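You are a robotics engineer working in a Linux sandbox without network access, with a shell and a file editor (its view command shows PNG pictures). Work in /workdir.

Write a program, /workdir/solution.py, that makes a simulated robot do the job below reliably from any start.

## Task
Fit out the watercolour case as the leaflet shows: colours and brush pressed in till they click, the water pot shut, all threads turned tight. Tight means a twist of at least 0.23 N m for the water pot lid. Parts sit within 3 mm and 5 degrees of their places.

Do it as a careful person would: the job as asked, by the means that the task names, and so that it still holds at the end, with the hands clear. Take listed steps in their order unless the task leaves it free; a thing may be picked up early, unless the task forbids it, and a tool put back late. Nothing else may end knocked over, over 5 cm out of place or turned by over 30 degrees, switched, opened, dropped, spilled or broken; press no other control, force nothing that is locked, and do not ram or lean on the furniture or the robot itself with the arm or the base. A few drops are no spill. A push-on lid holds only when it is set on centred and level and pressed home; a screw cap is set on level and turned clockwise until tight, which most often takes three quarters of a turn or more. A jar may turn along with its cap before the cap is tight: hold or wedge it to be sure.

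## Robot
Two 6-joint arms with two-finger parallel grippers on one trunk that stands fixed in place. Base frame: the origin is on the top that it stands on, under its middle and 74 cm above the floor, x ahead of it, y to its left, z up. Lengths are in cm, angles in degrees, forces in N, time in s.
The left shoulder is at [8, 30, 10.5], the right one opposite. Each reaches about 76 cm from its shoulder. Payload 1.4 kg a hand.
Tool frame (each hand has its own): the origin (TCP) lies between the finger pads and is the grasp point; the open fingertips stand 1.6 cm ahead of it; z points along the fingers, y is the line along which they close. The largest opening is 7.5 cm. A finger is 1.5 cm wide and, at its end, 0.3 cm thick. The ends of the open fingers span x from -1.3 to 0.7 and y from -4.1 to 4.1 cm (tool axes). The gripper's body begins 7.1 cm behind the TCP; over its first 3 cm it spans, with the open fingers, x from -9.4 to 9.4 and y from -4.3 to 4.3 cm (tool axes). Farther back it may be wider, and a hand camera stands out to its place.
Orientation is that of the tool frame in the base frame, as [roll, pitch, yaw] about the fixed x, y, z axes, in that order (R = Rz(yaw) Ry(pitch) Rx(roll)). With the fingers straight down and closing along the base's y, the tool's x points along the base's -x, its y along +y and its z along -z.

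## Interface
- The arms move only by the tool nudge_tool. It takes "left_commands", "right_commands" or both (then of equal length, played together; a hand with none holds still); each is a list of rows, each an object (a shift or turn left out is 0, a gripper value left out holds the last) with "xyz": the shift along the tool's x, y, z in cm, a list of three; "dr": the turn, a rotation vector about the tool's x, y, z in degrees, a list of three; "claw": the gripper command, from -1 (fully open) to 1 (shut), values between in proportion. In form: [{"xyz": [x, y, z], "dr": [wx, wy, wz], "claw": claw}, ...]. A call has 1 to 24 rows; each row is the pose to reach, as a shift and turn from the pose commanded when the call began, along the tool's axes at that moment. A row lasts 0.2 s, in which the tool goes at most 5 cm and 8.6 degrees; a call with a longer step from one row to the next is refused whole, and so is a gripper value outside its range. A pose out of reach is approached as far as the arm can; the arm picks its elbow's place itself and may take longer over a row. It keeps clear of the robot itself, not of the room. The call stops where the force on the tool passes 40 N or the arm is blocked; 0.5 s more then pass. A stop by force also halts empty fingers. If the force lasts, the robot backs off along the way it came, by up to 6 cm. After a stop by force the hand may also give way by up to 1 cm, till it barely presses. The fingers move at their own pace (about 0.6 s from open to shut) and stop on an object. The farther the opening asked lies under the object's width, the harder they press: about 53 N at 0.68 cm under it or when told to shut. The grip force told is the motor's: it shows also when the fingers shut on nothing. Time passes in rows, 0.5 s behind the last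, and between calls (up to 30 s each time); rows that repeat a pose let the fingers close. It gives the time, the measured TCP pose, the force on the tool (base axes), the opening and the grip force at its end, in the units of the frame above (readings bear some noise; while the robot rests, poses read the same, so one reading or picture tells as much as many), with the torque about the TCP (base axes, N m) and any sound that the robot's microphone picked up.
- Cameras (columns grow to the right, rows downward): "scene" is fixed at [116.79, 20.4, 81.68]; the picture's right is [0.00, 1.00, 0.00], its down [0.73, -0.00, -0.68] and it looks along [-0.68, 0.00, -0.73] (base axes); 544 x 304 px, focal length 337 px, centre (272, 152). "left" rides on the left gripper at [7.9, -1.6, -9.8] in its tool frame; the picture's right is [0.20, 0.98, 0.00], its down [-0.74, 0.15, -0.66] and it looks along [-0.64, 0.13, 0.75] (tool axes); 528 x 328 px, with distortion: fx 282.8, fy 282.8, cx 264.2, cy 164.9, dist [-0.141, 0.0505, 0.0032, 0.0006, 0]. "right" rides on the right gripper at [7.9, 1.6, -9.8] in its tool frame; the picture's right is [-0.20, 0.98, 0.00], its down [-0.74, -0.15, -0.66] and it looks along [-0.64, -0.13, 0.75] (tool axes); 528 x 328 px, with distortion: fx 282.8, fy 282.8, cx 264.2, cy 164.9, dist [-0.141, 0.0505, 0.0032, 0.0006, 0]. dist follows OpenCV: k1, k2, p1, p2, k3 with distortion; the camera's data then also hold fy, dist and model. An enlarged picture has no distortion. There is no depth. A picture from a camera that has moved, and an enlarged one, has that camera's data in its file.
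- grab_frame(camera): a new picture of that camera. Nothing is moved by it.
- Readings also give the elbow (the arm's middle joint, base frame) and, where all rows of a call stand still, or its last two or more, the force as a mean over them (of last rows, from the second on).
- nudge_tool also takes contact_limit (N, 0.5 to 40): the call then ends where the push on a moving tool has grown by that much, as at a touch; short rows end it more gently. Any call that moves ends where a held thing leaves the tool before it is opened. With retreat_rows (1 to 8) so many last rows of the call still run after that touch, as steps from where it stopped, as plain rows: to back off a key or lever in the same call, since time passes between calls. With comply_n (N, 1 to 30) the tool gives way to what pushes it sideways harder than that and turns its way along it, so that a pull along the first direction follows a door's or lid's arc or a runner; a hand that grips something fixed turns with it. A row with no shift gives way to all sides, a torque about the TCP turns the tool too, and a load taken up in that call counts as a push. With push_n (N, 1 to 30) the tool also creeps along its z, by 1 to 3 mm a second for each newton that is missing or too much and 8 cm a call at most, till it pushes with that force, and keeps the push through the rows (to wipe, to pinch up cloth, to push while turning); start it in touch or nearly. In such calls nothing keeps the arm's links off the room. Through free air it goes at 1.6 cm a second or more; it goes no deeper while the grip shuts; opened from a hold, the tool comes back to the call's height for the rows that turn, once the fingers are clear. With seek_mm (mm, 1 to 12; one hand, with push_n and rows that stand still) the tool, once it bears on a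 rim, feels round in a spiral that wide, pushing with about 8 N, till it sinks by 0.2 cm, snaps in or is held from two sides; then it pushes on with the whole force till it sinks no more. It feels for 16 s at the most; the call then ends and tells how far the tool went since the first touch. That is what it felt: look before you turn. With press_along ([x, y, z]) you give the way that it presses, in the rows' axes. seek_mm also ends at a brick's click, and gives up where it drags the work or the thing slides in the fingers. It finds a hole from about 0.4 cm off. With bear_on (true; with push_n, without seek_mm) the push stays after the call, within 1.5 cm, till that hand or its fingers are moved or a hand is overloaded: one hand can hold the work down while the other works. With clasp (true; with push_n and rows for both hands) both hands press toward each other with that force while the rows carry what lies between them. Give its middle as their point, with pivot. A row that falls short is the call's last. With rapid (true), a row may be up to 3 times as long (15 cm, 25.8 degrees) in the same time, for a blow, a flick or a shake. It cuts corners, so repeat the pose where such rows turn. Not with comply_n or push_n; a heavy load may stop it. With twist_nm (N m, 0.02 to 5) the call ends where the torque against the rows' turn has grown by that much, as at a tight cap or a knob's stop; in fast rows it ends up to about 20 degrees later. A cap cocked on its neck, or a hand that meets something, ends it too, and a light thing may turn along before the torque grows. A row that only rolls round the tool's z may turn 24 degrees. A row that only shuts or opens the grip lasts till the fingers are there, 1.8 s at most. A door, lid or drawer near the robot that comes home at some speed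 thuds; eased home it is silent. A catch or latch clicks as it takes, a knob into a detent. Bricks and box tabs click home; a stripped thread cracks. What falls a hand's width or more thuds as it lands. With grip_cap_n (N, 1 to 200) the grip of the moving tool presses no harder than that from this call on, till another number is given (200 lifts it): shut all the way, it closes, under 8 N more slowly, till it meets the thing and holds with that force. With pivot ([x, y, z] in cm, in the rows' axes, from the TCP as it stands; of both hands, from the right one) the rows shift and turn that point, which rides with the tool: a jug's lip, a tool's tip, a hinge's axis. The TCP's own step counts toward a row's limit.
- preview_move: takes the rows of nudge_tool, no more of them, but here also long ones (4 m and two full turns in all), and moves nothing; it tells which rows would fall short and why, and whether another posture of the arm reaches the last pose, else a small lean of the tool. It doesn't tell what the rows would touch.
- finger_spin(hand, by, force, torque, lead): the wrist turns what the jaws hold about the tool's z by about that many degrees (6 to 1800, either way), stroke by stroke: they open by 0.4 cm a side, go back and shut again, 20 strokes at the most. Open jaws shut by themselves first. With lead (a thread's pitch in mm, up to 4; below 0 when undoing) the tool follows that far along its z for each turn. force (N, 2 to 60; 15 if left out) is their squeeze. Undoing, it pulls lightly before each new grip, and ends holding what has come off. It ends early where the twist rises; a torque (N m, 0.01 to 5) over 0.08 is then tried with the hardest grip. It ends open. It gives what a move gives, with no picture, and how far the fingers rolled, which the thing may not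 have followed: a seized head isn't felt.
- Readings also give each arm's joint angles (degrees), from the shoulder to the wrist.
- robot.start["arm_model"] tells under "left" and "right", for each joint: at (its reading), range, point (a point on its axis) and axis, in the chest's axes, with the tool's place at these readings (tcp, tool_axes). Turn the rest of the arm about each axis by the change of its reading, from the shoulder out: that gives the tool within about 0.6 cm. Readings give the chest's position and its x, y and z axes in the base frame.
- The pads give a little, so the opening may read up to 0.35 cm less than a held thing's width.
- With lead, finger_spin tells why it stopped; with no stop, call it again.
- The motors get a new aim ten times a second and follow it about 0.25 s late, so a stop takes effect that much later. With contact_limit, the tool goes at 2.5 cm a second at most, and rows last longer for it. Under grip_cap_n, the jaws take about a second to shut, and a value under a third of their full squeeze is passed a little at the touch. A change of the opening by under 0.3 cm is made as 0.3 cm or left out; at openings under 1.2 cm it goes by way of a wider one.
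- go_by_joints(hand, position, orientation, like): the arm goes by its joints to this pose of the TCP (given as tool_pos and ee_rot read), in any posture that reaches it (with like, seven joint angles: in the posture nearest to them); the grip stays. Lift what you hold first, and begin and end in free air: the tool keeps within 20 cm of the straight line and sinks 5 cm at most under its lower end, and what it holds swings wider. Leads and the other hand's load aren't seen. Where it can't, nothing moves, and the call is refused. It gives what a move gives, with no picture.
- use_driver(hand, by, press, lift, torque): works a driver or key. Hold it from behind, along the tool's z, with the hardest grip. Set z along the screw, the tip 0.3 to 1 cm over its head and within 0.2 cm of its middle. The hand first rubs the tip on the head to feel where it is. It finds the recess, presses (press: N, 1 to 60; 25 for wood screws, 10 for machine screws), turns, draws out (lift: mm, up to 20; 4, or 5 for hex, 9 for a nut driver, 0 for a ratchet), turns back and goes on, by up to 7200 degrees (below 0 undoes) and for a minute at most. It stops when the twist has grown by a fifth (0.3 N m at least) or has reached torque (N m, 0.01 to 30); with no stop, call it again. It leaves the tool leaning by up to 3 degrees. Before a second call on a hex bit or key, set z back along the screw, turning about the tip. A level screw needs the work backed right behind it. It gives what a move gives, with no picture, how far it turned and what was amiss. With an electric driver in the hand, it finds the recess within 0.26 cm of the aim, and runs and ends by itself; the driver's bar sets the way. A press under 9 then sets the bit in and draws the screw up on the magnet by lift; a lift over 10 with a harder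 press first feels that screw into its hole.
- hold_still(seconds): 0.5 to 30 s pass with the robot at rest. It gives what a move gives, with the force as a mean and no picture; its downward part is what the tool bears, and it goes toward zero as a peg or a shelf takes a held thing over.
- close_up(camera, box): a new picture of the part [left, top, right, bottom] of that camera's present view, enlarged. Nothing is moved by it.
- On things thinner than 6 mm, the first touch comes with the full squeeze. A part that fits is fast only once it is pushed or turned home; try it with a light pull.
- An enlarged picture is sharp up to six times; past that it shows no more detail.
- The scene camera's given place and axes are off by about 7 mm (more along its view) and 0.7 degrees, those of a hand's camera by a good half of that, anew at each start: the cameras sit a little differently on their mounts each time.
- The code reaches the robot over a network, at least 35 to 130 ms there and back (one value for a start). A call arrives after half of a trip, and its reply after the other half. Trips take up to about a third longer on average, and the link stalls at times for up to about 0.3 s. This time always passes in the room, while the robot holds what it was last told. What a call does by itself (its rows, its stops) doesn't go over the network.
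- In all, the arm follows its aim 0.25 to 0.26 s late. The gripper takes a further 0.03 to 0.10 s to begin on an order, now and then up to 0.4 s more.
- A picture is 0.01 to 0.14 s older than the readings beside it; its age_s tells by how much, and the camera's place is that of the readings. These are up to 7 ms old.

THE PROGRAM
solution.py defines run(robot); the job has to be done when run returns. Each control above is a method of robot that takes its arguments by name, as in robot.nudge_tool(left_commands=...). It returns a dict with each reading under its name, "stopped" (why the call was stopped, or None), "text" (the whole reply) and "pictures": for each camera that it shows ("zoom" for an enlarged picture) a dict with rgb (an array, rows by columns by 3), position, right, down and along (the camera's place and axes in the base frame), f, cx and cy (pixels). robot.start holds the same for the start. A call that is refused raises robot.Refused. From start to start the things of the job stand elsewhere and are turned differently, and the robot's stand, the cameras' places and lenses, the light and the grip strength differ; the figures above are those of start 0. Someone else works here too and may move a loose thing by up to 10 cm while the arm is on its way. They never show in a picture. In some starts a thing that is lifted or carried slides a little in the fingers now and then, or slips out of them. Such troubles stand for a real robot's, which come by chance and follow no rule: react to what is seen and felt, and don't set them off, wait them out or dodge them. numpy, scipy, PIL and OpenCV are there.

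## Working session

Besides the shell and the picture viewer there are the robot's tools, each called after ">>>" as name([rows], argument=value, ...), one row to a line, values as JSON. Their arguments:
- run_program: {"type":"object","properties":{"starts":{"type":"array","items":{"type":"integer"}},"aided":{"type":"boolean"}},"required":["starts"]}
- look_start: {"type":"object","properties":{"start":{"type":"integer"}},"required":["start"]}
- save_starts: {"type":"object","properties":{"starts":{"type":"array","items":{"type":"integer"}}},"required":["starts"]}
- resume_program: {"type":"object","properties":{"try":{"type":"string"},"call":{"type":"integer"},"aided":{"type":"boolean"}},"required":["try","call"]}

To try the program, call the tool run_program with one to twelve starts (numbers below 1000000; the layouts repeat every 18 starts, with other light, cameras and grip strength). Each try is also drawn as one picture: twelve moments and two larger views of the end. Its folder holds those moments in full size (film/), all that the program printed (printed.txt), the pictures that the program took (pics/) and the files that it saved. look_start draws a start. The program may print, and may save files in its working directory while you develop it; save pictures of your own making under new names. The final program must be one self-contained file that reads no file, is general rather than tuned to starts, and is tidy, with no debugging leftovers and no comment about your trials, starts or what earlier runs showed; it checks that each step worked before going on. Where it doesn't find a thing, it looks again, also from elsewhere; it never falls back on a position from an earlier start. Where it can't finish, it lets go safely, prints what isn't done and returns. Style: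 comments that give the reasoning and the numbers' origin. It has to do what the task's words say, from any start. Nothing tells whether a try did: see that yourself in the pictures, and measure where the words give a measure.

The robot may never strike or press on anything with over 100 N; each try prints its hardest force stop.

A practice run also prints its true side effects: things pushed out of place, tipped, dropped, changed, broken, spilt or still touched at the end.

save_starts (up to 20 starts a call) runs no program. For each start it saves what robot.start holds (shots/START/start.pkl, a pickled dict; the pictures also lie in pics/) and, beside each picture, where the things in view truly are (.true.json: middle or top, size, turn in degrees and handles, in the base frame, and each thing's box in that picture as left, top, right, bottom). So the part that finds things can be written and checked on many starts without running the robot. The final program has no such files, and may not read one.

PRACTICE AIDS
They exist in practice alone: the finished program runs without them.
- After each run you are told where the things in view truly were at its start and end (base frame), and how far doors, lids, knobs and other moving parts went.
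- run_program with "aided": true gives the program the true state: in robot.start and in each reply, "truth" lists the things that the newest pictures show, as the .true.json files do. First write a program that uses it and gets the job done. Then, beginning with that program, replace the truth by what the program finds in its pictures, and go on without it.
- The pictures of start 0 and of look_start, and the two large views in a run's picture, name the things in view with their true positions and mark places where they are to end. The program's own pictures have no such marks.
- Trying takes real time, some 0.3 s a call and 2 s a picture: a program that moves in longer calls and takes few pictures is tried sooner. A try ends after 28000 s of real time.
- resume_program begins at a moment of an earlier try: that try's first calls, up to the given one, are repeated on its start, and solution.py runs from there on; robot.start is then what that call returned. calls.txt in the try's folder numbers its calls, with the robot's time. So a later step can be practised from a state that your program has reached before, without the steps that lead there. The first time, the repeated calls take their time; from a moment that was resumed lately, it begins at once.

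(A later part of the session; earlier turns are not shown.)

View /workdir/tmp/a.png

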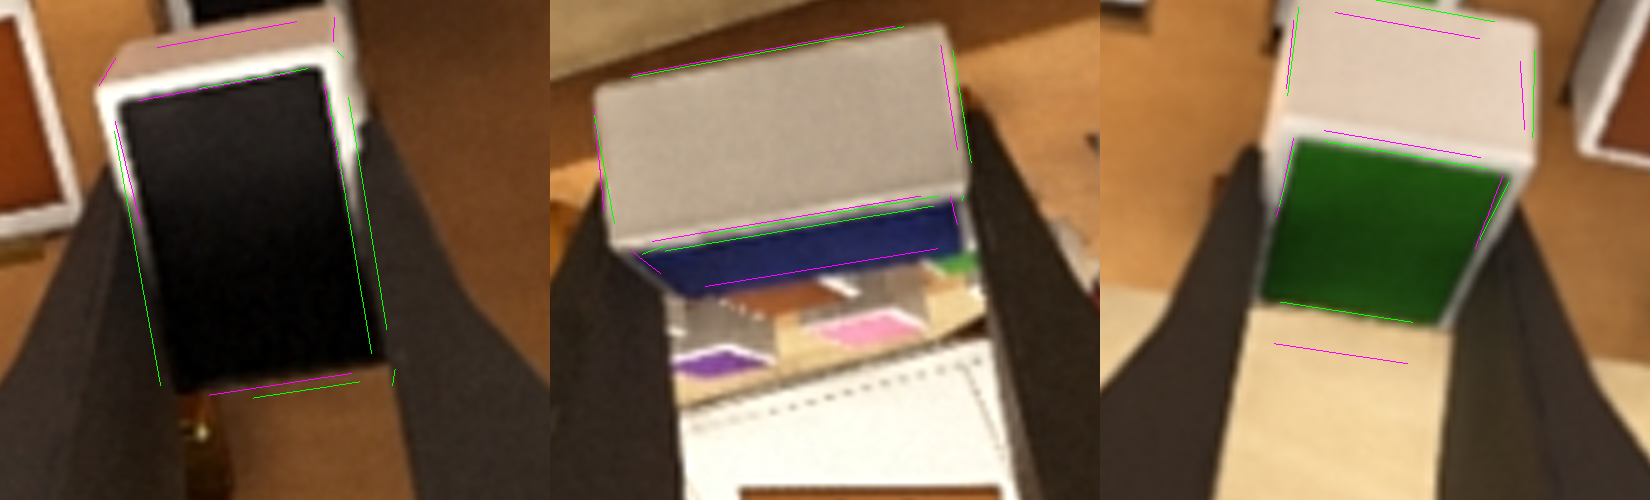

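```bash
cd /workdir && wc -l src/*.py && cat src/a_geometry.py src/b_things.py src/c3_held.py
```

```text
   164 src/a_geometry.py
    68 src/b_things.py
   122 src/c1_view.py
   333 src/c2_find.py
    55 src/c3_held.py
   142 src/e_plan.py
   268 src/f_hand.py
   309 src/g_world.py
   337 src/h_job.py
   369 src/i_job.py
  2167 total
import contextlib
import itertools

import cv2
import numpy as np
from scipy.ndimage import gaussian_filter1d, map_coordinates
from scipy.optimize import least_squares, linear_sum_assignment
from scipy.spatial.transform import Rotation

# ======================================================================================
# Geometry. Lengths are in cm, angles in degrees; a pose is a 4x4 matrix, and most of the
# helpers also take stacks of them.
# ======================================================================================

inv, norm = np.linalg.inv, np.linalg.norm
UP = np.array([0.0, 0.0, 1.0])


class Trouble(Exception):
    """A step did not work; the message says which."""


def rot(axis, angle):
    """Rotation about the x, y or z axis (0, 1, 2)."""
    c, s = np.cos(np.radians(angle)), np.sin(np.radians(angle))
    i, j = (axis + 1) % 3, (axis + 2) % 3
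    R = np.zeros(np.shape(angle) + (3, 3))
    R[..., axis, axis] = 1
    R[..., i, i], R[..., j, j], R[..., j, i], R[..., i, j] = c, c, s, -s
    return R


def pose(R=np.eye(3), p=(0, 0, 0)):
    T = np.zeros(np.broadcast_shapes(np.shape(R)[:-2], np.shape(p)[:-1]) + (4, 4))
    T[..., :3, :3], T[..., :3, 3], T[..., 3, 3] = R, p, 1
    return T


def level(x, y, z=0.0, yaw=0.0):
    """An upright pose."""
    return pose(rot(2, yaw), np.stack(np.broadcast_arrays(x, y, z), -1))


def twist(x):
    """The pose of a shift x[:3] and a rotation vector x[3:6]."""
    return pose(cv2.Rodrigues(np.radians(np.asarray(x[3:6], float)))[0], x[:3])


def untwist(T):
    return np.concatenate([T[..., :3, 3], Rotation.from_matrix(T[..., :3, :3]).as_rotvec(degrees=True)], -1)


def carry(T, points):
    """Points (n, 3) or one point of the frame T, in the frame that T is given in."""
    points = np.asarray(points, float)
    if points.ndim == 1:
        return T[..., :3, :3] @ points + T[..., :3, 3]
    return points @ np.swapaxes(T[..., :3, :3], -1, -2) + T[..., None, :3, 3]


def shifted(T, by):
    return pose(T[..., :3, :3], T[..., :3, 3] + by)


def between(A, B, parts):
    """Poses at these parts of the straight way from A to B."""
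    turn = Rotation.from_matrix(B[:3, :3] @ A[:3, :3].T).as_rotvec()
    parts = np.asarray(parts, float)[:, None]
    return pose(Rotation.from_rotvec(turn * parts).as_matrix() @ A[:3, :3],
                A[:3, 3] + (B[:3, 3] - A[:3, 3]) * parts)


def bearing(v):
    return np.degrees(np.arctan2(v[..., 1], v[..., 0]))


def yaw_of(T):
    return bearing(T[..., :3, 0])


def upright(T):
    """The pose on the table under T."""
    return level(*T[:2, 3], 0, yaw_of(T))


def lean_of(T):
    return np.degrees(np.arccos(np.clip(T[..., 2, 2], -1, 1)))


def wrap(angle, period=360):
    return (angle + period / 2) % period - period / 2


def heading(angle):
    return rot(2, angle)[..., 0]


def grid(*axes):
    """All combinations of the values, as one flat array for each axis."""
    return [a.ravel() for a in np.meshgrid(*(np.asarray(a, float) for a in axes), indexing="ij")]


# The arm's links and joint ranges, as robot.start["arm_model"] gives them. The six joints are
# counted so that both arms share one model: waist, shoulder, elbow, wrist pitch, yaw and roll.
MIRROR = {"left": -1, "right": 1}
WAIST = {"left": np.array([6.0, 30.0, 10.5]), "right": np.array([6.0, -30.0, 10.5])}
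SHOULDER, UPPER_ARM, FOREARM = np.array([2.0, 0, 0]), 26.4, np.array([24.5, 0, 6.0])
WRIST_LINK, WRIST_TO_TCP = np.array([0, 0, -7.4]), np.array([4.4, 0, 16.625])
LOWEST = np.array([-148, -88, 13.8, -88, -88, -118])  # at 13.8 the elbow is straight
HIGHEST = np.array([148, 118, 175, 88, 88, 118])
FINGERS_DOWN = np.diag([-1.0, 1.0, -1.0])


def tool(point, azimuth, tilt=0.0, roll=0.0):
    """A tool pose: the fingers lean by tilt toward azimuth. At roll 0 they close along a level
    line and the camera rides on the side away from azimuth."""
    return pose(rot(2, azimuth) @ rot(1, -np.asarray(tilt)) @ FINGERS_DOWN @ rot(2, roll), point)


def links(base, q):
    """Shoulder, elbow and wrist points and the tool pose, for an arm with its waist at base."""
    q = np.moveaxis(np.asarray(q, float), -1, 0)
    waist = base[:3, :3] @ rot(2, q[0])
    shoulder = base[:3, 3] + waist @ SHOULDER
    elbow = shoulder + waist @ rot(1, q[1]) @ (UP * UPPER_ARM)
    wrist = elbow + waist @ rot(1, q[1] + q[2] - 90) @ FOREARM
    pitched = waist @ rot(1, q[1] + q[2] + q[3] - 180)
    R = pitched @ rot(0, -q[4]) @ FINGERS_DOWN @ rot(2, q[5])
    return shoulder, elbow, wrist, pose(R, wrist + pitched @ WRIST_LINK + R @ WRIST_TO_TCP)


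def forward(base, q):
    return links(base, q)[3]


def inverse(base, T):
    """The joint angles for a tool pose, elbow up; NaN where the arm is too short."""
    T = inv(base) @ T
    R = T[..., :3, :3]
    w = T[..., :3, 3] - R @ WRIST_TO_TCP
    waist = bearing(w)
    B = rot(2, -waist) @ R @ FINGERS_DOWN
    pitch = np.degrees(np.arctan2(B[..., 0, 2], B[..., 2, 2]))
    yaw = np.degrees(np.arcsin(np.clip(B[..., 1, 2], -1, 1)))
    roll = -np.degrees(np.arctan2(B[..., 1, 0], B[..., 1, 1]))
    w = (rot(2, -waist) @ w[..., None])[..., 0] - SHOULDER - rot(1, pitch) @ WRIST_LINK
    a, b = UPPER_ARM, norm(FOREARM)
    cosine = ((w ** 2).sum(-1) - a * a - b * b) / (2 * a * b)
    bend = np.arccos(np.where(np.abs(cosine) <= 1, cosine, np.nan))
    shoulder = np.degrees(np.arctan2(w[..., 0], w[..., 2])
                          - np.arctan2(b * np.sin(bend), a + b * np.cos(bend)))
    elbow = np.degrees(bend + np.arctan2(FOREARM[2], FOREARM[0]))
    return np.stack([waist, shoulder, elbow, wrap(pitch + 180 - shoulder - elbow), yaw, roll], -1)


def leeway(q):
    """How far the nearest joint is from the end of its range; negative when out of reach."""
    return np.nan_to_num(np.minimum(q - LOWEST, HIGHEST - q), nan=-99).min(-1)


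def jacobian(base, q):
    """The TCP's shift and turn (base axes) for one degree of each joint, a column each."""
    T, moved = forward(base, q), forward(base, q + 0.01 * np.eye(6))
    return untwist(pose(moved[:, :3, :3] @ T[:3, :3].T, moved[:, :3, 3] - T[:3, 3])).T / 0.01


# ======================================================================================
# The things of the job. Sizes are measured in pictures of them. The case's frame lies on the
# table under the middle of its board, with x along its length toward the ring.
# ======================================================================================

COLOURS = ["yellow", "orange", "red", "pink", "purple", "blue", "teal", "green", "brown", "black"]
# The leaflet lists the back row, then the front row, each from the ring's end.
ORDER = COLOURS[4::-1] + COLOURS[:4:-1]
ROUND = ["lid", "pot", "shut pot"]
LOOSE = COLOURS + ["brush"] + ROUND
BOARD = np.array([27.0, 15.0, 1.6])
WELLS = {name: np.array([-10.9 + 3.9 * (i % 5), 4.4 - 5.2 * (i // 5), 1.2])
         for i, name in enumerate(COLOURS)}
LABEL = np.array([1.73, 2.64])  # the colour on a well's floor
BLOCK = np.array([2.2, 3.2, 1.6])
SNAP = 0.1  # how far a block sinks below the well's floor as it clicks
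PAINT = np.array([1.9, 2.9])  # the colour on a block's white top
RING, RING_RADIUS, RING_TOP = np.array([10.1, 2.6, 1.6]), 2.45, 2.7
CLIPS, CLIP_TOP = np.array([[-4.3, -5.6, 0.0], [2.7, -5.6, 0.0]]), 3.0
POT_RADIUS, POT_HEIGHT, MOUTH_RADIUS = 2.0, 4.4, 1.58
LID_RADIUS, LID_HEIGHT = 2.1, 1.4
LID_SET, LID_SHUT = 4.1, 3.65  # the height of its lower rim when set on the pot, and when screwed down
PITCH = 0.32  # how far it sinks in a turn
HEIGHTS = {"lid": LID_HEIGHT, "pot": POT_HEIGHT, "shut pot": LID_SHUT + LID_HEIGHT, "brush": 1.2,
           **dict.fromkeys(COLOURS, BLOCK[2])}
# The brush's frame lies under its axis, halfway between the places that the clips take.
BRUSH_RADIUS, BRUSH_ENDS, HANDLE_END = 0.6, (-8.0, 9.3), 4.5
BRUSH_SEAT, REST_HEIGHT = np.array([-0.8, -5.6, 2.07]), 1.2
LEAFLET, LEAFLET_LEAN, LEAFLET_FOOT = np.array([42.0, 30.0]), 28.0, 19.3
FOOT_PLATE = np.array([7.2, 20.0])  # the dark plate that each arm stands on


def solid(T, centre, half, radius=0.0, margin=0.0):
    """An obstacle: a box in the frame T whose upright edges are rounded by radius."""
    return inv(T @ pose(p=centre)), np.array(half, float), radius, margin


def solids_of(name, T):
    """The obstacles that stand for a thing at the pose T."""
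    if name == "case":
        return [solid(T, UP * BOARD[2] / 2, BOARD / 2),
                solid(T, RING, (0, 0, RING_TOP - RING[2]), RING_RADIUS)] + [
                    solid(T, clip, (0.3, 0.85, CLIP_TOP)) for clip in CLIPS]
    if name == "leaflet":
        # It falls over at a touch and is only seen from afar, hence the margin.
        board = T @ pose(rot(0, -LEAFLET_LEAN))
        return [solid(board, UP * LEAFLET[1] / 2, (LEAFLET[0] / 2, 0.2, LEAFLET[1] / 2), 0, 1.5),
                solid(T, (0, LEAFLET_FOOT / 2, 0), (LEAFLET[0] / 2, LEAFLET_FOOT / 2, 0.4))]
    if name in ROUND:
        return [solid(T, UP * HEIGHTS[name] / 2, UP * HEIGHTS[name] / 2, POT_RADIUS if name == "pot" else LID_RADIUS)]
    if name == "brush":
        a, b = BRUSH_ENDS
        return [solid(T, ((a + b) / 2, 0, BRUSH_RADIUS), ((b - a) / 2, BRUSH_RADIUS, BRUSH_RADIUS))]
    if name == "rest":
        return [solid(T, (0, 0, 0.15), (4.1, 1.2, 0.15))] + [
            solid(T, (x, 0, 0.85), (0.6, 1.2, 0.85)) for x in (-3.5, 3.5)]
    return [solid(T, UP * BLOCK[2] / 2, BLOCK / 2)]


def balls_of(name):
    """Balls (x, y, z, radius) in a thing's frame that stand for it while it is carried."""
    if name == "brush":
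        return np.array([[x, 0, BRUSH_RADIUS, BRUSH_RADIUS] for x in np.linspace(*BRUSH_ENDS, 12)])
    if name in ROUND:
        return np.array([[*(1.5 * heading(a))[:2], 0.6, 0.6] for a in range(0, 360, 45)])
    return np.array([[x, y, 0.6, 0.6] for x in (-0.6, 0.6) for y in (-1.1, 0, 1.1)])


def edges_of(name, eye):
    """The edges of a held thing that an eye (in its frame) can see, each as six points."""
    t = np.linspace(-1, 1, 6)[:, None]
    if name in COLOURS:
        # Front is the upright face toward the eye, which stays bright between the fingers. The
        # block's edges are rounded, so its outline lies a little inside its box.
        k = np.abs(eye[:2]).argmax()
        front, side = np.eye(3)[k] * np.sign(eye[k]), np.eye(3)[1 - k]
        depth, width, top = BLOCK[k] / 2, BLOCK[1 - k] / 2, UP * BLOCK[2]
        across, rim = t * side * (width - 0.4), (BLOCK[0] - PAINT[0]) / 2
        return np.array([top + front * (depth - rim) + across, top - front * (depth - 0.05) + across,
                         front * (depth - 0.05) + 0.05 * UP + across]
                        + [top + s * side * (width - rim) + front * (depth - 0.8 + 0.5 * t) for s in (1, -1)]
                        + [top / 2 * (1 + 0.6 * t) + s * side * (width - 0.02) + front * (depth - 0.02) for s in (1, -1)])

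    # Round things: the near half of each lower rim, and the far part of the upper one.
    def arcs(radius, height, angles):
        return [radius * heading(bearing(eye) + angle + 14 * t[:, 0]) + UP * height for angle in angles]

    if name == "pot":
        return np.array(arcs(MOUTH_RADIUS, POT_HEIGHT, (0, 30, -30, 60, -60, 165, -165)) + arcs(POT_RADIUS, 0.1, (0, 30, -30)))
    rims = arcs(LID_RADIUS, HEIGHTS[name] - LID_HEIGHT, (0, 30, -30, 58, -58)) + arcs(LID_RADIUS, HEIGHTS[name], (165, -165))
    return np.array(rims + arcs(POT_RADIUS, 0.1, (0, 30, -30) if name == "shut pot" else ()))


def find_in_hand(view, tool_pose, name, in_hand):
    """Where a thing sits between the fingers, which let it slide and tip only in their own plane,
    and how strong its edges are there (over 0.4 when it is seen)."""
    # Steps of colour count relative to the brightness around, so that shade doesn't matter.
    light = cv2.GaussianBlur(view.rgb.mean(2), (0, 0), 4)[..., None] + 25
    slopes = np.concatenate(np.gradient(cv2.GaussianBlur(view.rgb, (0, 0), 0.6), axis=(1, 0)), axis=2) / light
    pads = pose(p=(0, 0, 0.95))
    points = carry(inv(pads) @ in_hand, edges_of(name, carry(inv(tool_pose @ in_hand), view.eye)).reshape(-1, 3))
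    sight = carry(inv(tool_pose @ pads), view.eye)
    best, sight = np.zeros(4), sight / norm(sight)
    for steps, counts in (((0.1, 0.1, 0.1, 6), (10, 1, 8, 4)), ((0.04, 0.04, 0.05, 2), (3, 2, 3, 2)), ((0.02, 0.02, 0.02, 1), (2, 1, 2, 1))):
        slides = best + np.array(grid(*(step * np.arange(-n, n + 1) for step, n in zip(steps, counts)))).T
        moves = pads @ pose(rot(1, slides[:, 3]), slides[:, :3])
        at = view.pixels(carry(tool_pose @ moves, points)).reshape(len(moves), -1, 6, 2)
        along = np.gradient(at, axis=2)
        along /= norm(along, axis=-1, keepdims=True) + 1e-9
        seen = np.nan_to_num(view.sample(at, slopes))
        across = seen[..., :3] * along[..., 1:] - seen[..., 3:] * along[..., :1]
        strengths = np.sqrt(norm(across.mean(2), axis=-1))
        if name in COLOURS:  # seen edge on, its top's front and back must not claim the same step
            strengths[:, 1] *= np.minimum(np.abs(at[:, 1, :, 1] - at[:, 0, :, 1]).mean(1) / 5, 1)
        strength = strengths.mean(1)
        # It most likely sits where it was gripped. A slide has to show clearly, most of all one
        # along the line of sight, which changes only its size in the picture.
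        k = (strength - 0.02 * np.minimum(np.abs(slides) / [0.3, 0.2, 0.15, 2], 2).sum(1)
             - 0.12 * np.abs(slides[:, :3] @ sight)).argmax()
        best = slides[k]
    return moves[k] @ inv(pads) @ in_hand, strength[k]
```

```bash
cd /workdir && cat src/c1_view.py src/c2_find.py
```

```text
# ======================================================================================
# Seeing
# ======================================================================================

class View:
    """A picture with its camera, whose pose T is in the base frame."""

    def __init__(self, picture):
        self.rgb = np.ascontiguousarray(picture["rgb"], np.float32)
        self.size = np.array(self.rgb.shape[1::-1])
        u, _, v = np.linalg.svd(np.array([picture["right"], picture["down"], picture["along"]]).T)
        self.T = pose(u @ v, picture["position"])
        self.f = np.array([picture["f"], picture.get("fy", picture["f"])])
        self.centre = np.array([picture["cx"], picture["cy"]]) - 0.5  # pixels count from their middle
        self.dist = np.array(picture.get("dist", [0] * 5), float)
        self.blocked = np.zeros(self.rgb.shape[:2], bool)

    def block(self, centres, radii):
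        """Mark the pixels that these balls cover."""
        mask = self.blocked.astype(np.uint8)
        for centre, radius in zip(centres, radii):
            cv2.circle(mask, np.clip(self.pixels(centre), -9999, 9999).astype(int).tolist(), int(radius * self.scale(centre)), 1, -1)
        self.blocked = mask > 0

    @property
    def eye(self):
        return self.T[:3, 3]

    def pixels(self, points):
        """Where points of the base frame show; far off the picture if they are out of sight."""
        p = (points - self.eye) @ self.T[:3, :3]
        depth = np.maximum(p[..., 2], 1e-3)
        x, y = p[..., 0] / depth, p[..., 1] / depth
        r = np.minimum(x * x + y * y, 2.5)  # the lens's polynomial holds only in its field
        k1, k2, p1, p2, k3 = self.dist
        g = 1 + r * (k1 + r * (k2 + r * k3))
        return np.stack([x * g + 2 * p1 * x * y + p2 * (r + 2 * x * x),
                         y * g + 2 * p2 * x * y + p1 * (r + 2 * y * y)], -1) * self.f + self.centre

    def rays(self, pixels):
        K = np.array([[self.f[0], 0, self.centre[0]], [0, self.f[1], self.centre[1]], [0, 0, 1]])
        flat = cv2.undistortPointsIter(np.array(pixels, float).reshape(-1, 1, 2), K, self.dist, None,
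                                       None, (cv2.TERM_CRITERIA_COUNT, 12, 0))[:, 0]
        return (np.c_[flat, np.ones(len(flat))] @ self.T[:3, :3].T).reshape(*np.shape(pixels)[:-1], 3)

    def on_plane(self, pixels, height):
        """The points at this height that the pixels show."""
        rays = self.rays(pixels)
        return self.eye + rays * ((height - self.eye[2]) / np.minimum(rays[..., 2:], -1e-3))

    def shows(self, points, border=0):
        at = self.pixels(points)
        return ((at >= border) & (at <= self.size - 1 - border)).all(-1)

    def sample(self, pixels, image=None):
        """The colours (or the values of another image) at these pixels; NaN off the picture."""
        image = self.rgb if image is None else image
        at = pixels.reshape(-1, 2).T[::-1]
        planes = [map_coordinates(plane, at, order=1, cval=np.nan)
                  for plane in np.moveaxis(np.atleast_3d(image), -1, 0)]
        return np.stack(planes, -1).reshape(pixels.shape[:-1] + image.shape[2:])

    def scale(self, point):
        """Pixels per cm at a point, across the line of sight."""
        return self.f[0] / max((point - self.eye) @ self.T[:3, 2], 1.0)


def around(T, reach, step, turn=0, turn_step=1):
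    """Upright poses on a grid round T."""
    span, turns = np.arange(-reach, reach + 1e-6, step), np.arange(-turn, turn + 1e-6, turn_step)
    x, y, yaw = grid(span, span, turns)
    return T @ level(x, y, 0, yaw)


def leaflet_marks():
    """Points of the leaflet's frame, and how blue it is there: white 1, tan 0.55, brown 0.1. It
    carries six pictures and a title; blue tells its white from these and from the table alike."""
    x, z = grid(np.arange(-20, 21, 2), np.arange(-3, 30, 2))
    blue = np.where(z < 0, 0.55, 1.0)
    for across, up, width, height, slant, shade in (
            (-13.6, 19.2, 11, 5.2, -11, 0.1), (0, 18.8, 11, 5.6, -11, 0.55), (13.6, 19.0, 11, 5.2, -11, 0.55),
            (-13.4, 5.2, 11, 5.2, -11, 0.55), (0.1, 6.9, 11, 5.2, -11, 0.1), (13.7, 6.4, 12.6, 7, 0, 0.1),
            (-5.2, 29, 29, 2, 0, 0.65)):
        inside = np.abs(np.c_[x - across, z - up] @ rot(2, slant)[:2, :2]) - [width / 2, height / 2]
        blue += (shade - 1) * np.clip(0.5 - inside.max(1) / 2, 0, 1)
    return np.where(z[:, None] < 0, np.c_[x, z, 0 * x], np.c_[x, 0 * x, z] @ rot(0, -LEAFLET_LEAN).T), blue


def find_leaflet(views, guesses):
    """The leaflet's best pose near the guesses, and how well it matches (1 at best)."""
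    points, blue = leaflet_marks()
    middle = carry(guesses[len(guesses) // 2], UP * 12)

    def plane(view):
        """The view's blue, blurred by 0.7 cm, without the arms and the dark grey fingers and mast."""
        grey = (view.rgb.max(2) < 80) & (np.ptp(view.rgb, axis=2) < 16)
        known = (~grey & ~view.blocked).astype(np.float32)
        total, weight = (cv2.GaussianBlur(a, (0, 0), 0.7 * view.f[0] / norm(middle - view.eye))
                         for a in (view.rgb[..., 2] * known, known))
        return np.where(weight > 0.6, total / np.maximum(weight, 0.6), np.nan)

    def match(poses):
        """The correlation with the marks, weighted by how many of them each view shows."""
        total, counts = 0, 0
        for view, image in zip(views, planes):
            seen = view.sample(view.pixels(carry(poses, points)), image)
            known = ~np.isnan(seen)
            known &= (carry(inv(poses @ pose(rot(0, -LEAFLET_LEAN))), view.eye)[:, 1] < 0)[:, None]
            count, seen = known.sum(1, keepdims=True), np.nan_to_num(seen) * known
            a = (seen - seen.sum(1, keepdims=True) / np.maximum(count, 1)) * known
            b = (blue - (blue * known).sum(1, keepdims=True) / np.maximum(count, 1)) * known
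            total += count[:, 0] * (a * b).sum(1) / np.sqrt(((a * a).sum(1) + 2e4) * ((b * b).sum(1) + 0.5))
            counts += count[:, 0]
        return total / (counts + 40)

    planes = [plane(view) for view in views]
    scores = np.concatenate([match(part) for part in np.array_split(guesses, len(guesses) // 2000 + 1)])
    near = np.concatenate([around(guesses[k], 1.5, 0.5, 6, 2) for k in np.argsort(-scores)[:8]])
    scores = match(near)
    return near[scores.argmax()], scores.max()


# The paints as the cameras show them beside a white of 255.
PAINTS = np.array([[252, 240, 50], [250, 158, 32], [228, 42, 32], [251, 168, 210], [121, 53, 174],
                   [42, 87, 217], [32, 190, 194], [71, 165, 42], [155, 86, 38], [42, 38, 38]], float)


def unlikeness(rgb, white):
    """How far colours are from each of the ten paints; about 1 for a fair match. The hue counts
    most, as the exposure is only known roughly."""
    a, b = np.nan_to_num(rgb, nan=255.0)[..., None, :] * (255 / white) + 25, PAINTS + 25
    top, paint_top = a.max(-1, keepdims=True), b.max(-1, keepdims=True)
    return ((a / top - b / paint_top) ** 2).sum(-1) / 0.2 ** 2 + (np.log(top / paint_top)[..., 0] / 0.3) ** 2


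def well_colours(filled):
    """Where the colour of each well lies in the case's frame, and its size."""
    return (np.array([WELLS[c] + UP * (BLOCK[2] - SNAP) * (c in filled) for c in COLOURS]),
            np.array([PAINT if c in filled else LABEL for c in COLOURS]))


def find_case(view, guess, reach, turn, filled=()):
    """Search round the guess for the pattern of the ten wells' colours on the brown board. Gives
    the best pose and its score, to which each colour that is there adds about 0.7."""
    step, pad = 0.4, 36  # cells of a top view; no part of the board lies over 36 cells from its middle
    cells = int(reach / step)
    span = step * np.arange(-cells - pad, cells + pad + 1)
    x, y = np.meshgrid(span + guess[0, 3], span + guess[1, 3], indexing="ij")
    spots = well_colours(filled)[0]
    white = np.percentile(view.rgb.max(2), 97)
    tops = {z: view.sample(view.pixels(np.stack([x, y, 0 * x + z], -1))).astype(np.float32) for z in set(spots[:, 2])}
    planes = {z: np.exp(-unlikeness(top, white) / 2).astype(np.float32) for z, top in tops.items()}
    # A colour counts by how much it stands out from its surroundings, so plain wood gives nothing.
    maps = [planes[z][..., k] for k, z in enumerate(spots[:, 2])]
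    maps = [np.maximum(cv2.blur(m, (3, 3)) - cv2.blur(m, (11, 11)), 0) ** 0.5 for m in maps]
    # The bare board adds up to 1.5; its green is 0.6 of its red, that of the table 0.8.
    red, green, blue = np.moveaxis(np.nan_to_num(tops[min(tops)]), -1, 0)
    bare = [(x, y, 0) for x in (-11, -7, 0, 7, 11) for y in (-6, -4)] + [(x, y, 0) for x in (7, 12) for y in (-1, 6.4)]
    brown = cv2.blur(((green < 0.7 * red) & (green > 0.4 * red) & (blue < 0.8 * green) & (red > 50)).astype(np.float32), (3, 3))
    spots, maps = np.r_[spots, bare], maps + [brown * 1.5 / len(bare)] * len(bare)
    best, n = (guess, -1), 2 * cells + 1
    for yaw in yaw_of(guess) + np.arange(-turn, turn + 0.1, 2.5):
        offsets = np.round(spots @ rot(2, yaw).T / step).astype(int) + pad
        total = sum(m[i:i + n, j:j + n] for m, (i, j, _) in zip(maps, offsets))
        i, j = np.unravel_index(total.argmax(), total.shape)
        if total[i, j] > best[1]:
            best = level(x[i + pad, 0], y[0, j + pad], 0, yaw), total[i, j]
    return best


def rectangle(size, counts=(5, 7)):
    """Points on the sides of a level rectangle, clear of its corners, and the sides' normals."""
    points, normals = [], []
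    for axis, count in ((1, counts[0]), (0, counts[1])):
        for sign, along in itertools.product((-1, 1), np.linspace(-0.78, 0.78, count)):
            normals.append(np.eye(3)[axis] * sign)
            points.append((normals[-1] + np.eye(3)[1 - axis] * along) * np.r_[size, 0] / 2)
    return np.array(points), np.array(normals)


def across_outline(view, T, points, tangents, inside):
    """The pixels of an outline's points (in the frame T), and its normals in the picture,
    which point away from the points inside."""
    at = view.pixels(carry(T, points))
    along = view.pixels(carry(T, points + 0.01 * tangents)) - at
    across = np.c_[-along[:, 1], along[:, 0]] / (norm(along, axis=1)[:, None] + 1e-9)
    return at, across * np.sign(((at - view.pixels(carry(T, inside))) * across).sum(1))[:, None]


def scan(view, at, across, reach, inner, outer, image=None, least=0.5):
    """Look across an outline for a step from the colour inner toward the colour outer, by at least
    that part of the way. Gives the pixels found, and which of them can be trusted."""
    steps = np.arange(-np.ceil(reach) - 3, np.ceil(reach) + 3.1, 0.5)
    colours = view.sample(at[:, None] + across[:, None] * steps[:, None], image)
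    shape = (len(at), colours.shape[2])
    inner, contrast = np.broadcast_to(inner, shape), np.broadcast_to(np.subtract(outer, inner), shape)
    size = np.maximum(norm(contrast, axis=1), 1)[:, None]
    if image is None:
        # The hand's shade darkens a bright paint by a quarter in places; a line's inner end tells where.
        shade = ((colours[:, :3].mean(1) * inner).sum(1) + 60 ** 2) / ((inner ** 2).sum(1) + 60 ** 2)
        colours /= np.clip(np.nan_to_num(shade, nan=1), 0.75, 1.25)[:, None, None]
    mix = ((colours - inner[:, None]) * contrast[:, None]).sum(2) / size ** 2
    slope = np.nan_to_num(gaussian_filter1d(mix, 1.3, axis=1, order=1))
    # Of several steps the right one has the inner colour just behind it.
    behind = np.nan_to_num(norm(colours - inner[:, None], axis=2) / size, nan=9)
    behind = np.minimum(np.roll(behind, 4, axis=1), np.roll(behind, 6, axis=1))
    rows, k = np.arange(len(at)), (slope * (behind < 0.33))[:, 6:-6].argmax(1) + 6
    before, peak, after = slope[rows, k - 1], slope[rows, k], slope[rows, k + 1]
    offset = steps[k] + 0.25 * (after - before) / np.maximum(2 * peak - before - after, 1e-6)
    rise = np.max([mix[rows, k + d] for d in (2, 3, 4, 5)], axis=0)
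    good = (peak > 0.045) & (peak >= np.maximum(before, after)) & (behind[rows, k] < 0.33) & (rise > least)
    return at + across * np.clip(offset, -reach - 1, reach + 1)[:, None], good


class Fit:
    """A thing's pose T, fitted to the edges of a picture; share is the part of its outline that
    was found where it should be."""

    def __init__(self, view, T, edges, spread, reach, slack=1.0):
        """edges(T, reach) gives outline points in the thing's frame, their normals in the picture
        and what scan found. spread is how far T may be off (shifts and turns in its own frame),
        reach the same in pixels, and slack how many pixels the outline's shape may be off."""
        # A seventh unknown: blur moves an edge toward its dark side, by 0.35 pixels or so.
        spread, x = np.r_[np.maximum(spread, 1e-4), 0.12], np.zeros(7)
        self.T, self.share = T, 0.0
        for window in np.maximum((reach, reach / 2, 0, 0), slack + np.array([1.5, 1.5, 1.5, 0.5])):
            points, across, found, good = edges(self.T, window)
            self.agree = np.zeros(len(good), bool)
            if good.sum() < 6:
                return

            def misses(x):
                at = view.pixels(carry(T @ twist(x * spread), points[good]))
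                return ((at - found[good]) * across[good]).sum(1) - 0.35 + x[6] * spread[6]

            # Gauss-Newton, with less weight on edges that lie far from the outline.
            for _ in range(4):
                r = misses(x)
                J = np.array([misses(x + 0.01 * e) - r for e in np.eye(7)]).T / 0.01
                soft = max(0.3 * slack, 1.5 * np.median(np.abs(r)))
                weight = 1 / (1 + (r / soft) ** 2) / (2 * soft) ** 2
                H = J.T @ (J * weight[:, None])
                x = x - np.linalg.solve(H + np.eye(7), J.T @ (weight * r) + x)
            self.T = T @ twist(x * spread)
        r = np.abs(misses(x))
        self.agree[good] = r < slack
        self.share, self.error, self.strain = self.agree.mean(), np.median(r), norm(x)
        self.covariance = (inv(H + np.eye(7)) * np.outer(spread, spread))[:6, :6]


def colour_within(view, T, centre, size):
    x, y = grid(np.linspace(-0.25, 0.25, 3) * size[0], np.linspace(-0.3, 0.3, 5) * size[1])
    colours = view.sample(view.pixels(carry(T, centre + np.c_[x, y, 0 * x])))
    return np.median(np.nan_to_num(colours, nan=128), axis=0)


def white_round(view, T, centre, size):
    """The colour of the white rim, 0.15 cm wide, round a patch of paint."""
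    points = np.concatenate([rectangle(size + k)[0] for k in (0.05, 0.15, 0.25)]) + centre
    colours = np.nan_to_num(view.sample(view.pixels(carry(T, points))))
    return np.maximum(colours[np.argsort(-colours.min(1))[2:14]].mean(0), 1)


def fit_patches(view, T, centres, sizes, spread, reach, least=0.5):
    """Fit the outlines of white-rimmed patches of colour that lie level in the frame T."""
    sides = [rectangle(size) for size in sizes]
    points = np.concatenate([p + centre for (p, _), centre in zip(sides, centres)])
    normals, count = np.concatenate([n for _, n in sides]), len(sides[0][0])

    def edges(T, window):
        inner = np.array([colour_within(view, T, c, s) for c, s in zip(centres, sizes)])
        white = np.max([white_round(view, T, c, s) for c, s in zip(centres, sizes)], axis=0)
        at, across = across_outline(view, T, points, np.cross(UP, normals), points - 0.1 * normals)
        return points, across, *scan(view, at, across, window, np.repeat(inner, count, 0), white, None, least)

    return Fit(view, T, edges, spread, reach)


def fit_block(view, T, spread, reach):
    # The paint hides most of the far rim, so there the step is a small one.
    return fit_patches(view, T, [UP * BLOCK[2]], [PAINT], spread, reach, 0.3)


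def paint_of(view, T):
    """How unlike each of the ten paints the top of the block at T is."""
    paint, white = (f(view, T, UP * BLOCK[2], PAINT) for f in (colour_within, white_round))
    # Orange under a sheen is as pale as yellow in the shade, but their hues stay 8 degrees apart or more.
    hue, hues = (bearing(rgb @ heading(np.array([0, 120, 240]))) for rgb in (paint / white, PAINTS))
    off_hue = np.minimum((wrap(hue - hues) / 10) ** 2, 4) * (np.ptp(PAINTS, axis=1) > 50)
    return unlikeness(paint, white) + off_hue + 9 * (white.min() < 70)  # even in the shade its rim is brighter


# What is dark about the lid (all of it) and the pot (its mouth): circles, as (radius, height).
DARK = {"lid": [(LID_RADIUS, 0.0), (LID_RADIUS, LID_HEIGHT)], "pot": [(MOUTH_RADIUS, POT_HEIGHT)],
        "shut pot": [(LID_RADIUS, LID_SHUT), (LID_RADIUS, LID_SHUT + LID_HEIGHT)]}


def silhouette(view, T, name):
    """The points of the dark circles that lie on their common outline, and the outline's area."""
    spokes = heading(np.arange(0, 360, 10))
    points = np.concatenate([radius * spokes + UP * z for radius, z in DARK[name]])
    at = view.pixels(carry(T, points)).astype(np.float32)
    hull = cv2.convexHull(at, returnPoints=False)[:, 0]
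    return points[hull], cv2.contourArea(at[hull])


def fit_round(view, T, name, spread, reach):
    middle = UP * np.mean([z for _, z in DARK[name]])
    # The lid's side mirrors the table. Against the pot it is dark only in blue, in which the shade on the table is dark too.
    image, gain, step = (view.rgb[..., 2:], 1.6, 30) if name == "shut pot" else (view.rgb[..., 1:2], 2, 40)

    def edges(T, window):
        points = silhouette(view, T, name)[0]
        at, across = across_outline(view, T, points, np.cross(UP, points), 0 * points + middle)
        inner = np.median(np.nan_to_num(view.sample(view.pixels(carry(T, (points + middle) / 2)), image)))
        return points, across, *scan(view, at, across, window, [inner], [gain * inner + step], image)

    # The pot's rim, 0.2 cm wide, shines in some places and is dark in others.
    return Fit(view, T, edges, spread, reach, max(0.13 * view.scale(T[:3, 3]) * (name == "pot"), 1))


def redness(view):
    """Low for the brush's red handle, high for wood, white and dark things."""
    return 255 * (view.rgb[..., 1:2] + 12) / (view.rgb[..., :1] + 12)


def fit_brush(view, T, spread, reach):
    """Fit the red handle: its two long sides, where it is a plain cylinder, and both its ends."""
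    image, axis = redness(view), UP * BRUSH_RADIUS
    along = np.outer(np.linspace(BRUSH_ENDS[0] + 2.8, HANDLE_END - 0.4, 16), [1, 0, 0]) + axis

    def edges(T, window):
        eye = carry(inv(T), view.eye)
        side = np.cross([1, 0, 0], eye - axis)
        side /= norm(side)
        front = np.cross(side, [1, 0, 0])
        # At each end the outline follows the rim's near half, or the far half if that end faces the camera.
        rim = [np.cos(a) * front + np.sin(a) * side for a in np.radians([-30, -15, 0, 15, 30])]
        ends = [(x * np.eye(3)[0] + axis + radius * np.array(rim) * far, x * 0.9)
                for x, radius, far in ((BRUSH_ENDS[0], 0.45, -1 if eye[0] < BRUSH_ENDS[0] else 1),
                                       (HANDLE_END, BRUSH_RADIUS, 1))]
        points = np.concatenate([along + BRUSH_RADIUS * side, along - BRUSH_RADIUS * side] + [p for p, _ in ends])
        tangents = np.r_[np.tile([1, 0, 0], (32, 1)), np.tile(np.cross([1, 0, 0], rim), (2, 1))]
        inside = np.concatenate([along, along] + [p * [0, 1, 1] + [x, 0, 0] for p, x in ends])
        at, across = across_outline(view, T, points, tangents, inside)
        inner = np.percentile(np.nan_to_num(view.sample(view.pixels(carry(T, along)), image), nan=255), 20)
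        return points, across, *scan(view, at, across, window, [inner], [inner + 110], image)

    return Fit(view, T, edges, spread, reach)


def spots(view, image, thresholds, height, areas):
    """Spots of an image that lie under a threshold: their outlines in pixels, and on the plane at
    this height, if their area there is in range."""
    for threshold in thresholds:
        contours, nesting = cv2.findContours((image < threshold).astype(np.uint8), cv2.RETR_CCOMP, cv2.CHAIN_APPROX_NONE)
        for contour, nest in zip(contours, nesting[0] if contours else ()):
            contour = contour[:, 0]
            if nest[3] >= 0 or not 14 < len(contour) < 900 or contour.min() == 0 or (contour == view.size - 1).any():
                continue
            out = contour - contour.mean(0)  # a contour runs half a pixel inside the edge
            contour = (contour + 0.5 * out / np.maximum(norm(out, axis=1), 1)[:, None])[::len(out) // 60 + 1]
            flat = view.on_plane(contour, height)[:, :2].astype(np.float32)
            if areas[0] < cv2.contourArea(flat) < areas[1]:
                yield contour.astype(np.float32), flat


def grounded(view, T, height, ground=0.0):
    """The upright pose on the ground at which a thing's point of that height shows as it does at T."""
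    top = view.on_plane(view.pixels(carry(T, UP * height)), ground + height)
    return level(top[0], top[1], ground, yaw_of(T))


def find_blocks(view, hidden, fallen=False):
    """The blocks that stand upright on the table, or those that have fallen onto the case and lie
    higher and perhaps aslant, as (name, pose, misfit). hidden tells for a point whether something
    else is seen there."""
    found, tried = [], []
    ground, spread = (2.0, (1, 1, 1, 15, 15, 15)) if fallen else (0.0, (1, 1, 0.02 * view.eye[2], 1, 1, 15))
    for channel in (2, 1, 0):
        for _, flat in spots(view, view.rgb[..., channel], (50, 75, 100, 130, 165, 185, 205, 228), ground + BLOCK[2], (3, 8)):
            centre, sides, angle = cv2.minAreaRect(flat)
            T = level(*centre, ground, angle + 90 * (sides[0] > sides[1]))
            if (np.abs(np.sort(sides) / PAINT - 1).max() > 0.3 or cv2.contourArea(flat) < 0.74 * np.prod(sides)
                    or any(norm(T[:3, 3] - B[:3, 3]) < 1.5 for _, B, _ in found)
                    or sum(norm(T[:3, 3] - p) < 1 for p in tried) > 2 or hidden(carry(T, UP * BLOCK[2]))):
                continue
            tried.append(T[:3, 3])
            fit = fit_block(view, T, spread, 3 + 2 * fallen)
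            paint = paint_of(view, fit.T)
            best, second = np.sort(paint)[:2]
            if fit.share >= (0.85 if fallen else 0.7) and best < 5.5:  # three sides make 0.8
                T = fit.T if fallen else grounded(view, fit.T, BLOCK[2])
                found.append((COLOURS[paint.argmin()], T, 0.3 * best + max(2.5 + best - second, 0)))
    return found


def find_round(view, hidden, names, known):
    """Which of these round things stand on the table, as (name, pose, misfit). From straight
    above the lid looks like the pot's mouth; their known poses then tell them apart."""
    def rank(fit):
        name, T, misfit = fit
        return misfit - 0.5 * (name in known and norm(known[name][:2, 3] - T[:2, 3]) < 1.5)

    found = []
    for contour, flat in spots(view, view.rgb.max(2), (45, 65, 90, 115), 1.0, (5, 45)):
        area, fits = cv2.contourArea(contour), []
        if area < 0.9 * cv2.contourArea(cv2.convexHull(contour)):
            continue
        for name in names:
            height = np.mean([z for _, z in DARK[name]])
            top = view.on_plane(np.array(cv2.minAreaRect(contour)[0]), height)
            T = level(top[0], top[1])
            if abs(np.log(area / silhouette(view, T, name)[1])) < 0.3 and not hidden(top):
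                fit = fit_round(view, T, name, (1, 1, 0.025 * view.eye[2], 0, 0, 0), 3)
                if fit.share > 0.75 and fit.strain < 5:
                    fits.append((name, grounded(view, fit.T, height), fit.error + 1 - fit.share + 0.05 * fit.strain))
        found += sorted(fits, key=rank)[:1]
    return found


def shows_hair(view, T):
    """Whether the brush's hair is where this pose puts it: brown, and darker than both its sides."""
    x, y = grid([6.8, 7.2, 7.6], [0, -1.3, 1.3])
    hair, left, right = view.sample(view.pixels(carry(T, np.c_[x, y, 0 * x + BRUSH_RADIUS]))).reshape(3, 3, 3).mean(0)
    return hair[0] > 1.3 * hair[2] and hair[1] < 0.75 * left[1] and hair[1] < 0.75 * right[1]


def find_brush(view, hidden, height):
    """The brush, if it lies this high, as (name, pose, misfit)."""
    found, length = [], HANDLE_END - BRUSH_ENDS[0]
    for _, flat in spots(view, redness(view)[..., 0], (90, 110, 130), height + BRUSH_RADIUS, (8, 32)):
        centre, sides, angle = cv2.minAreaRect(flat)
        if abs(max(sides) / length - 1) > 0.18 or min(sides) > 2.8 or hidden(np.r_[centre, height + BRUSH_RADIUS]):
            continue
        for turn in (0, 180):
            T = level(*centre, height, angle + 90 * (sides[0] < sides[1]) + turn) @ level(-(HANDLE_END + BRUSH_ENDS[0]) / 2, 0)
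            fit = fit_brush(view, T, (1, 1, 0.5, 0, 0.5, 5), 4)
            if fit.share > 0.6 and shows_hair(view, fit.T):
                found.append(("brush", grounded(view, fit.T, BRUSH_RADIUS, height), 1 - fit.share))
    return found


def find_foot_plates(view):
    """The shift in pixels that lays the outlines of the arms' dark foot plates onto the picture."""
    points, normals = rectangle(FOOT_PLATE, (4, 10))
    inner, outer = (view.pixels(np.concatenate([points + k * normals + at * [1, 1, 0] + 0.5 * UP for at in WAIST.values()]))
                    for k in (-0.7, 0.7))
    shifts = np.array(grid(*[np.arange(-16, 16.1, 0.5)] * 2)).T  # three times the camera's 0.7 degrees
    inner, outer = (view.sample(at + shifts[:, None]) for at in (inner, outer))
    wood = np.clip((outer[..., 0] - outer[..., 2]) / 40, 0, 1)
    score = np.nansum(np.clip(outer[..., 0] / (inner[..., 0] + 20) - 1, 0, 1) * wood, axis=1)
    return shifts[(score - (shifts ** 2).sum(1) / 100).argmax()]
```

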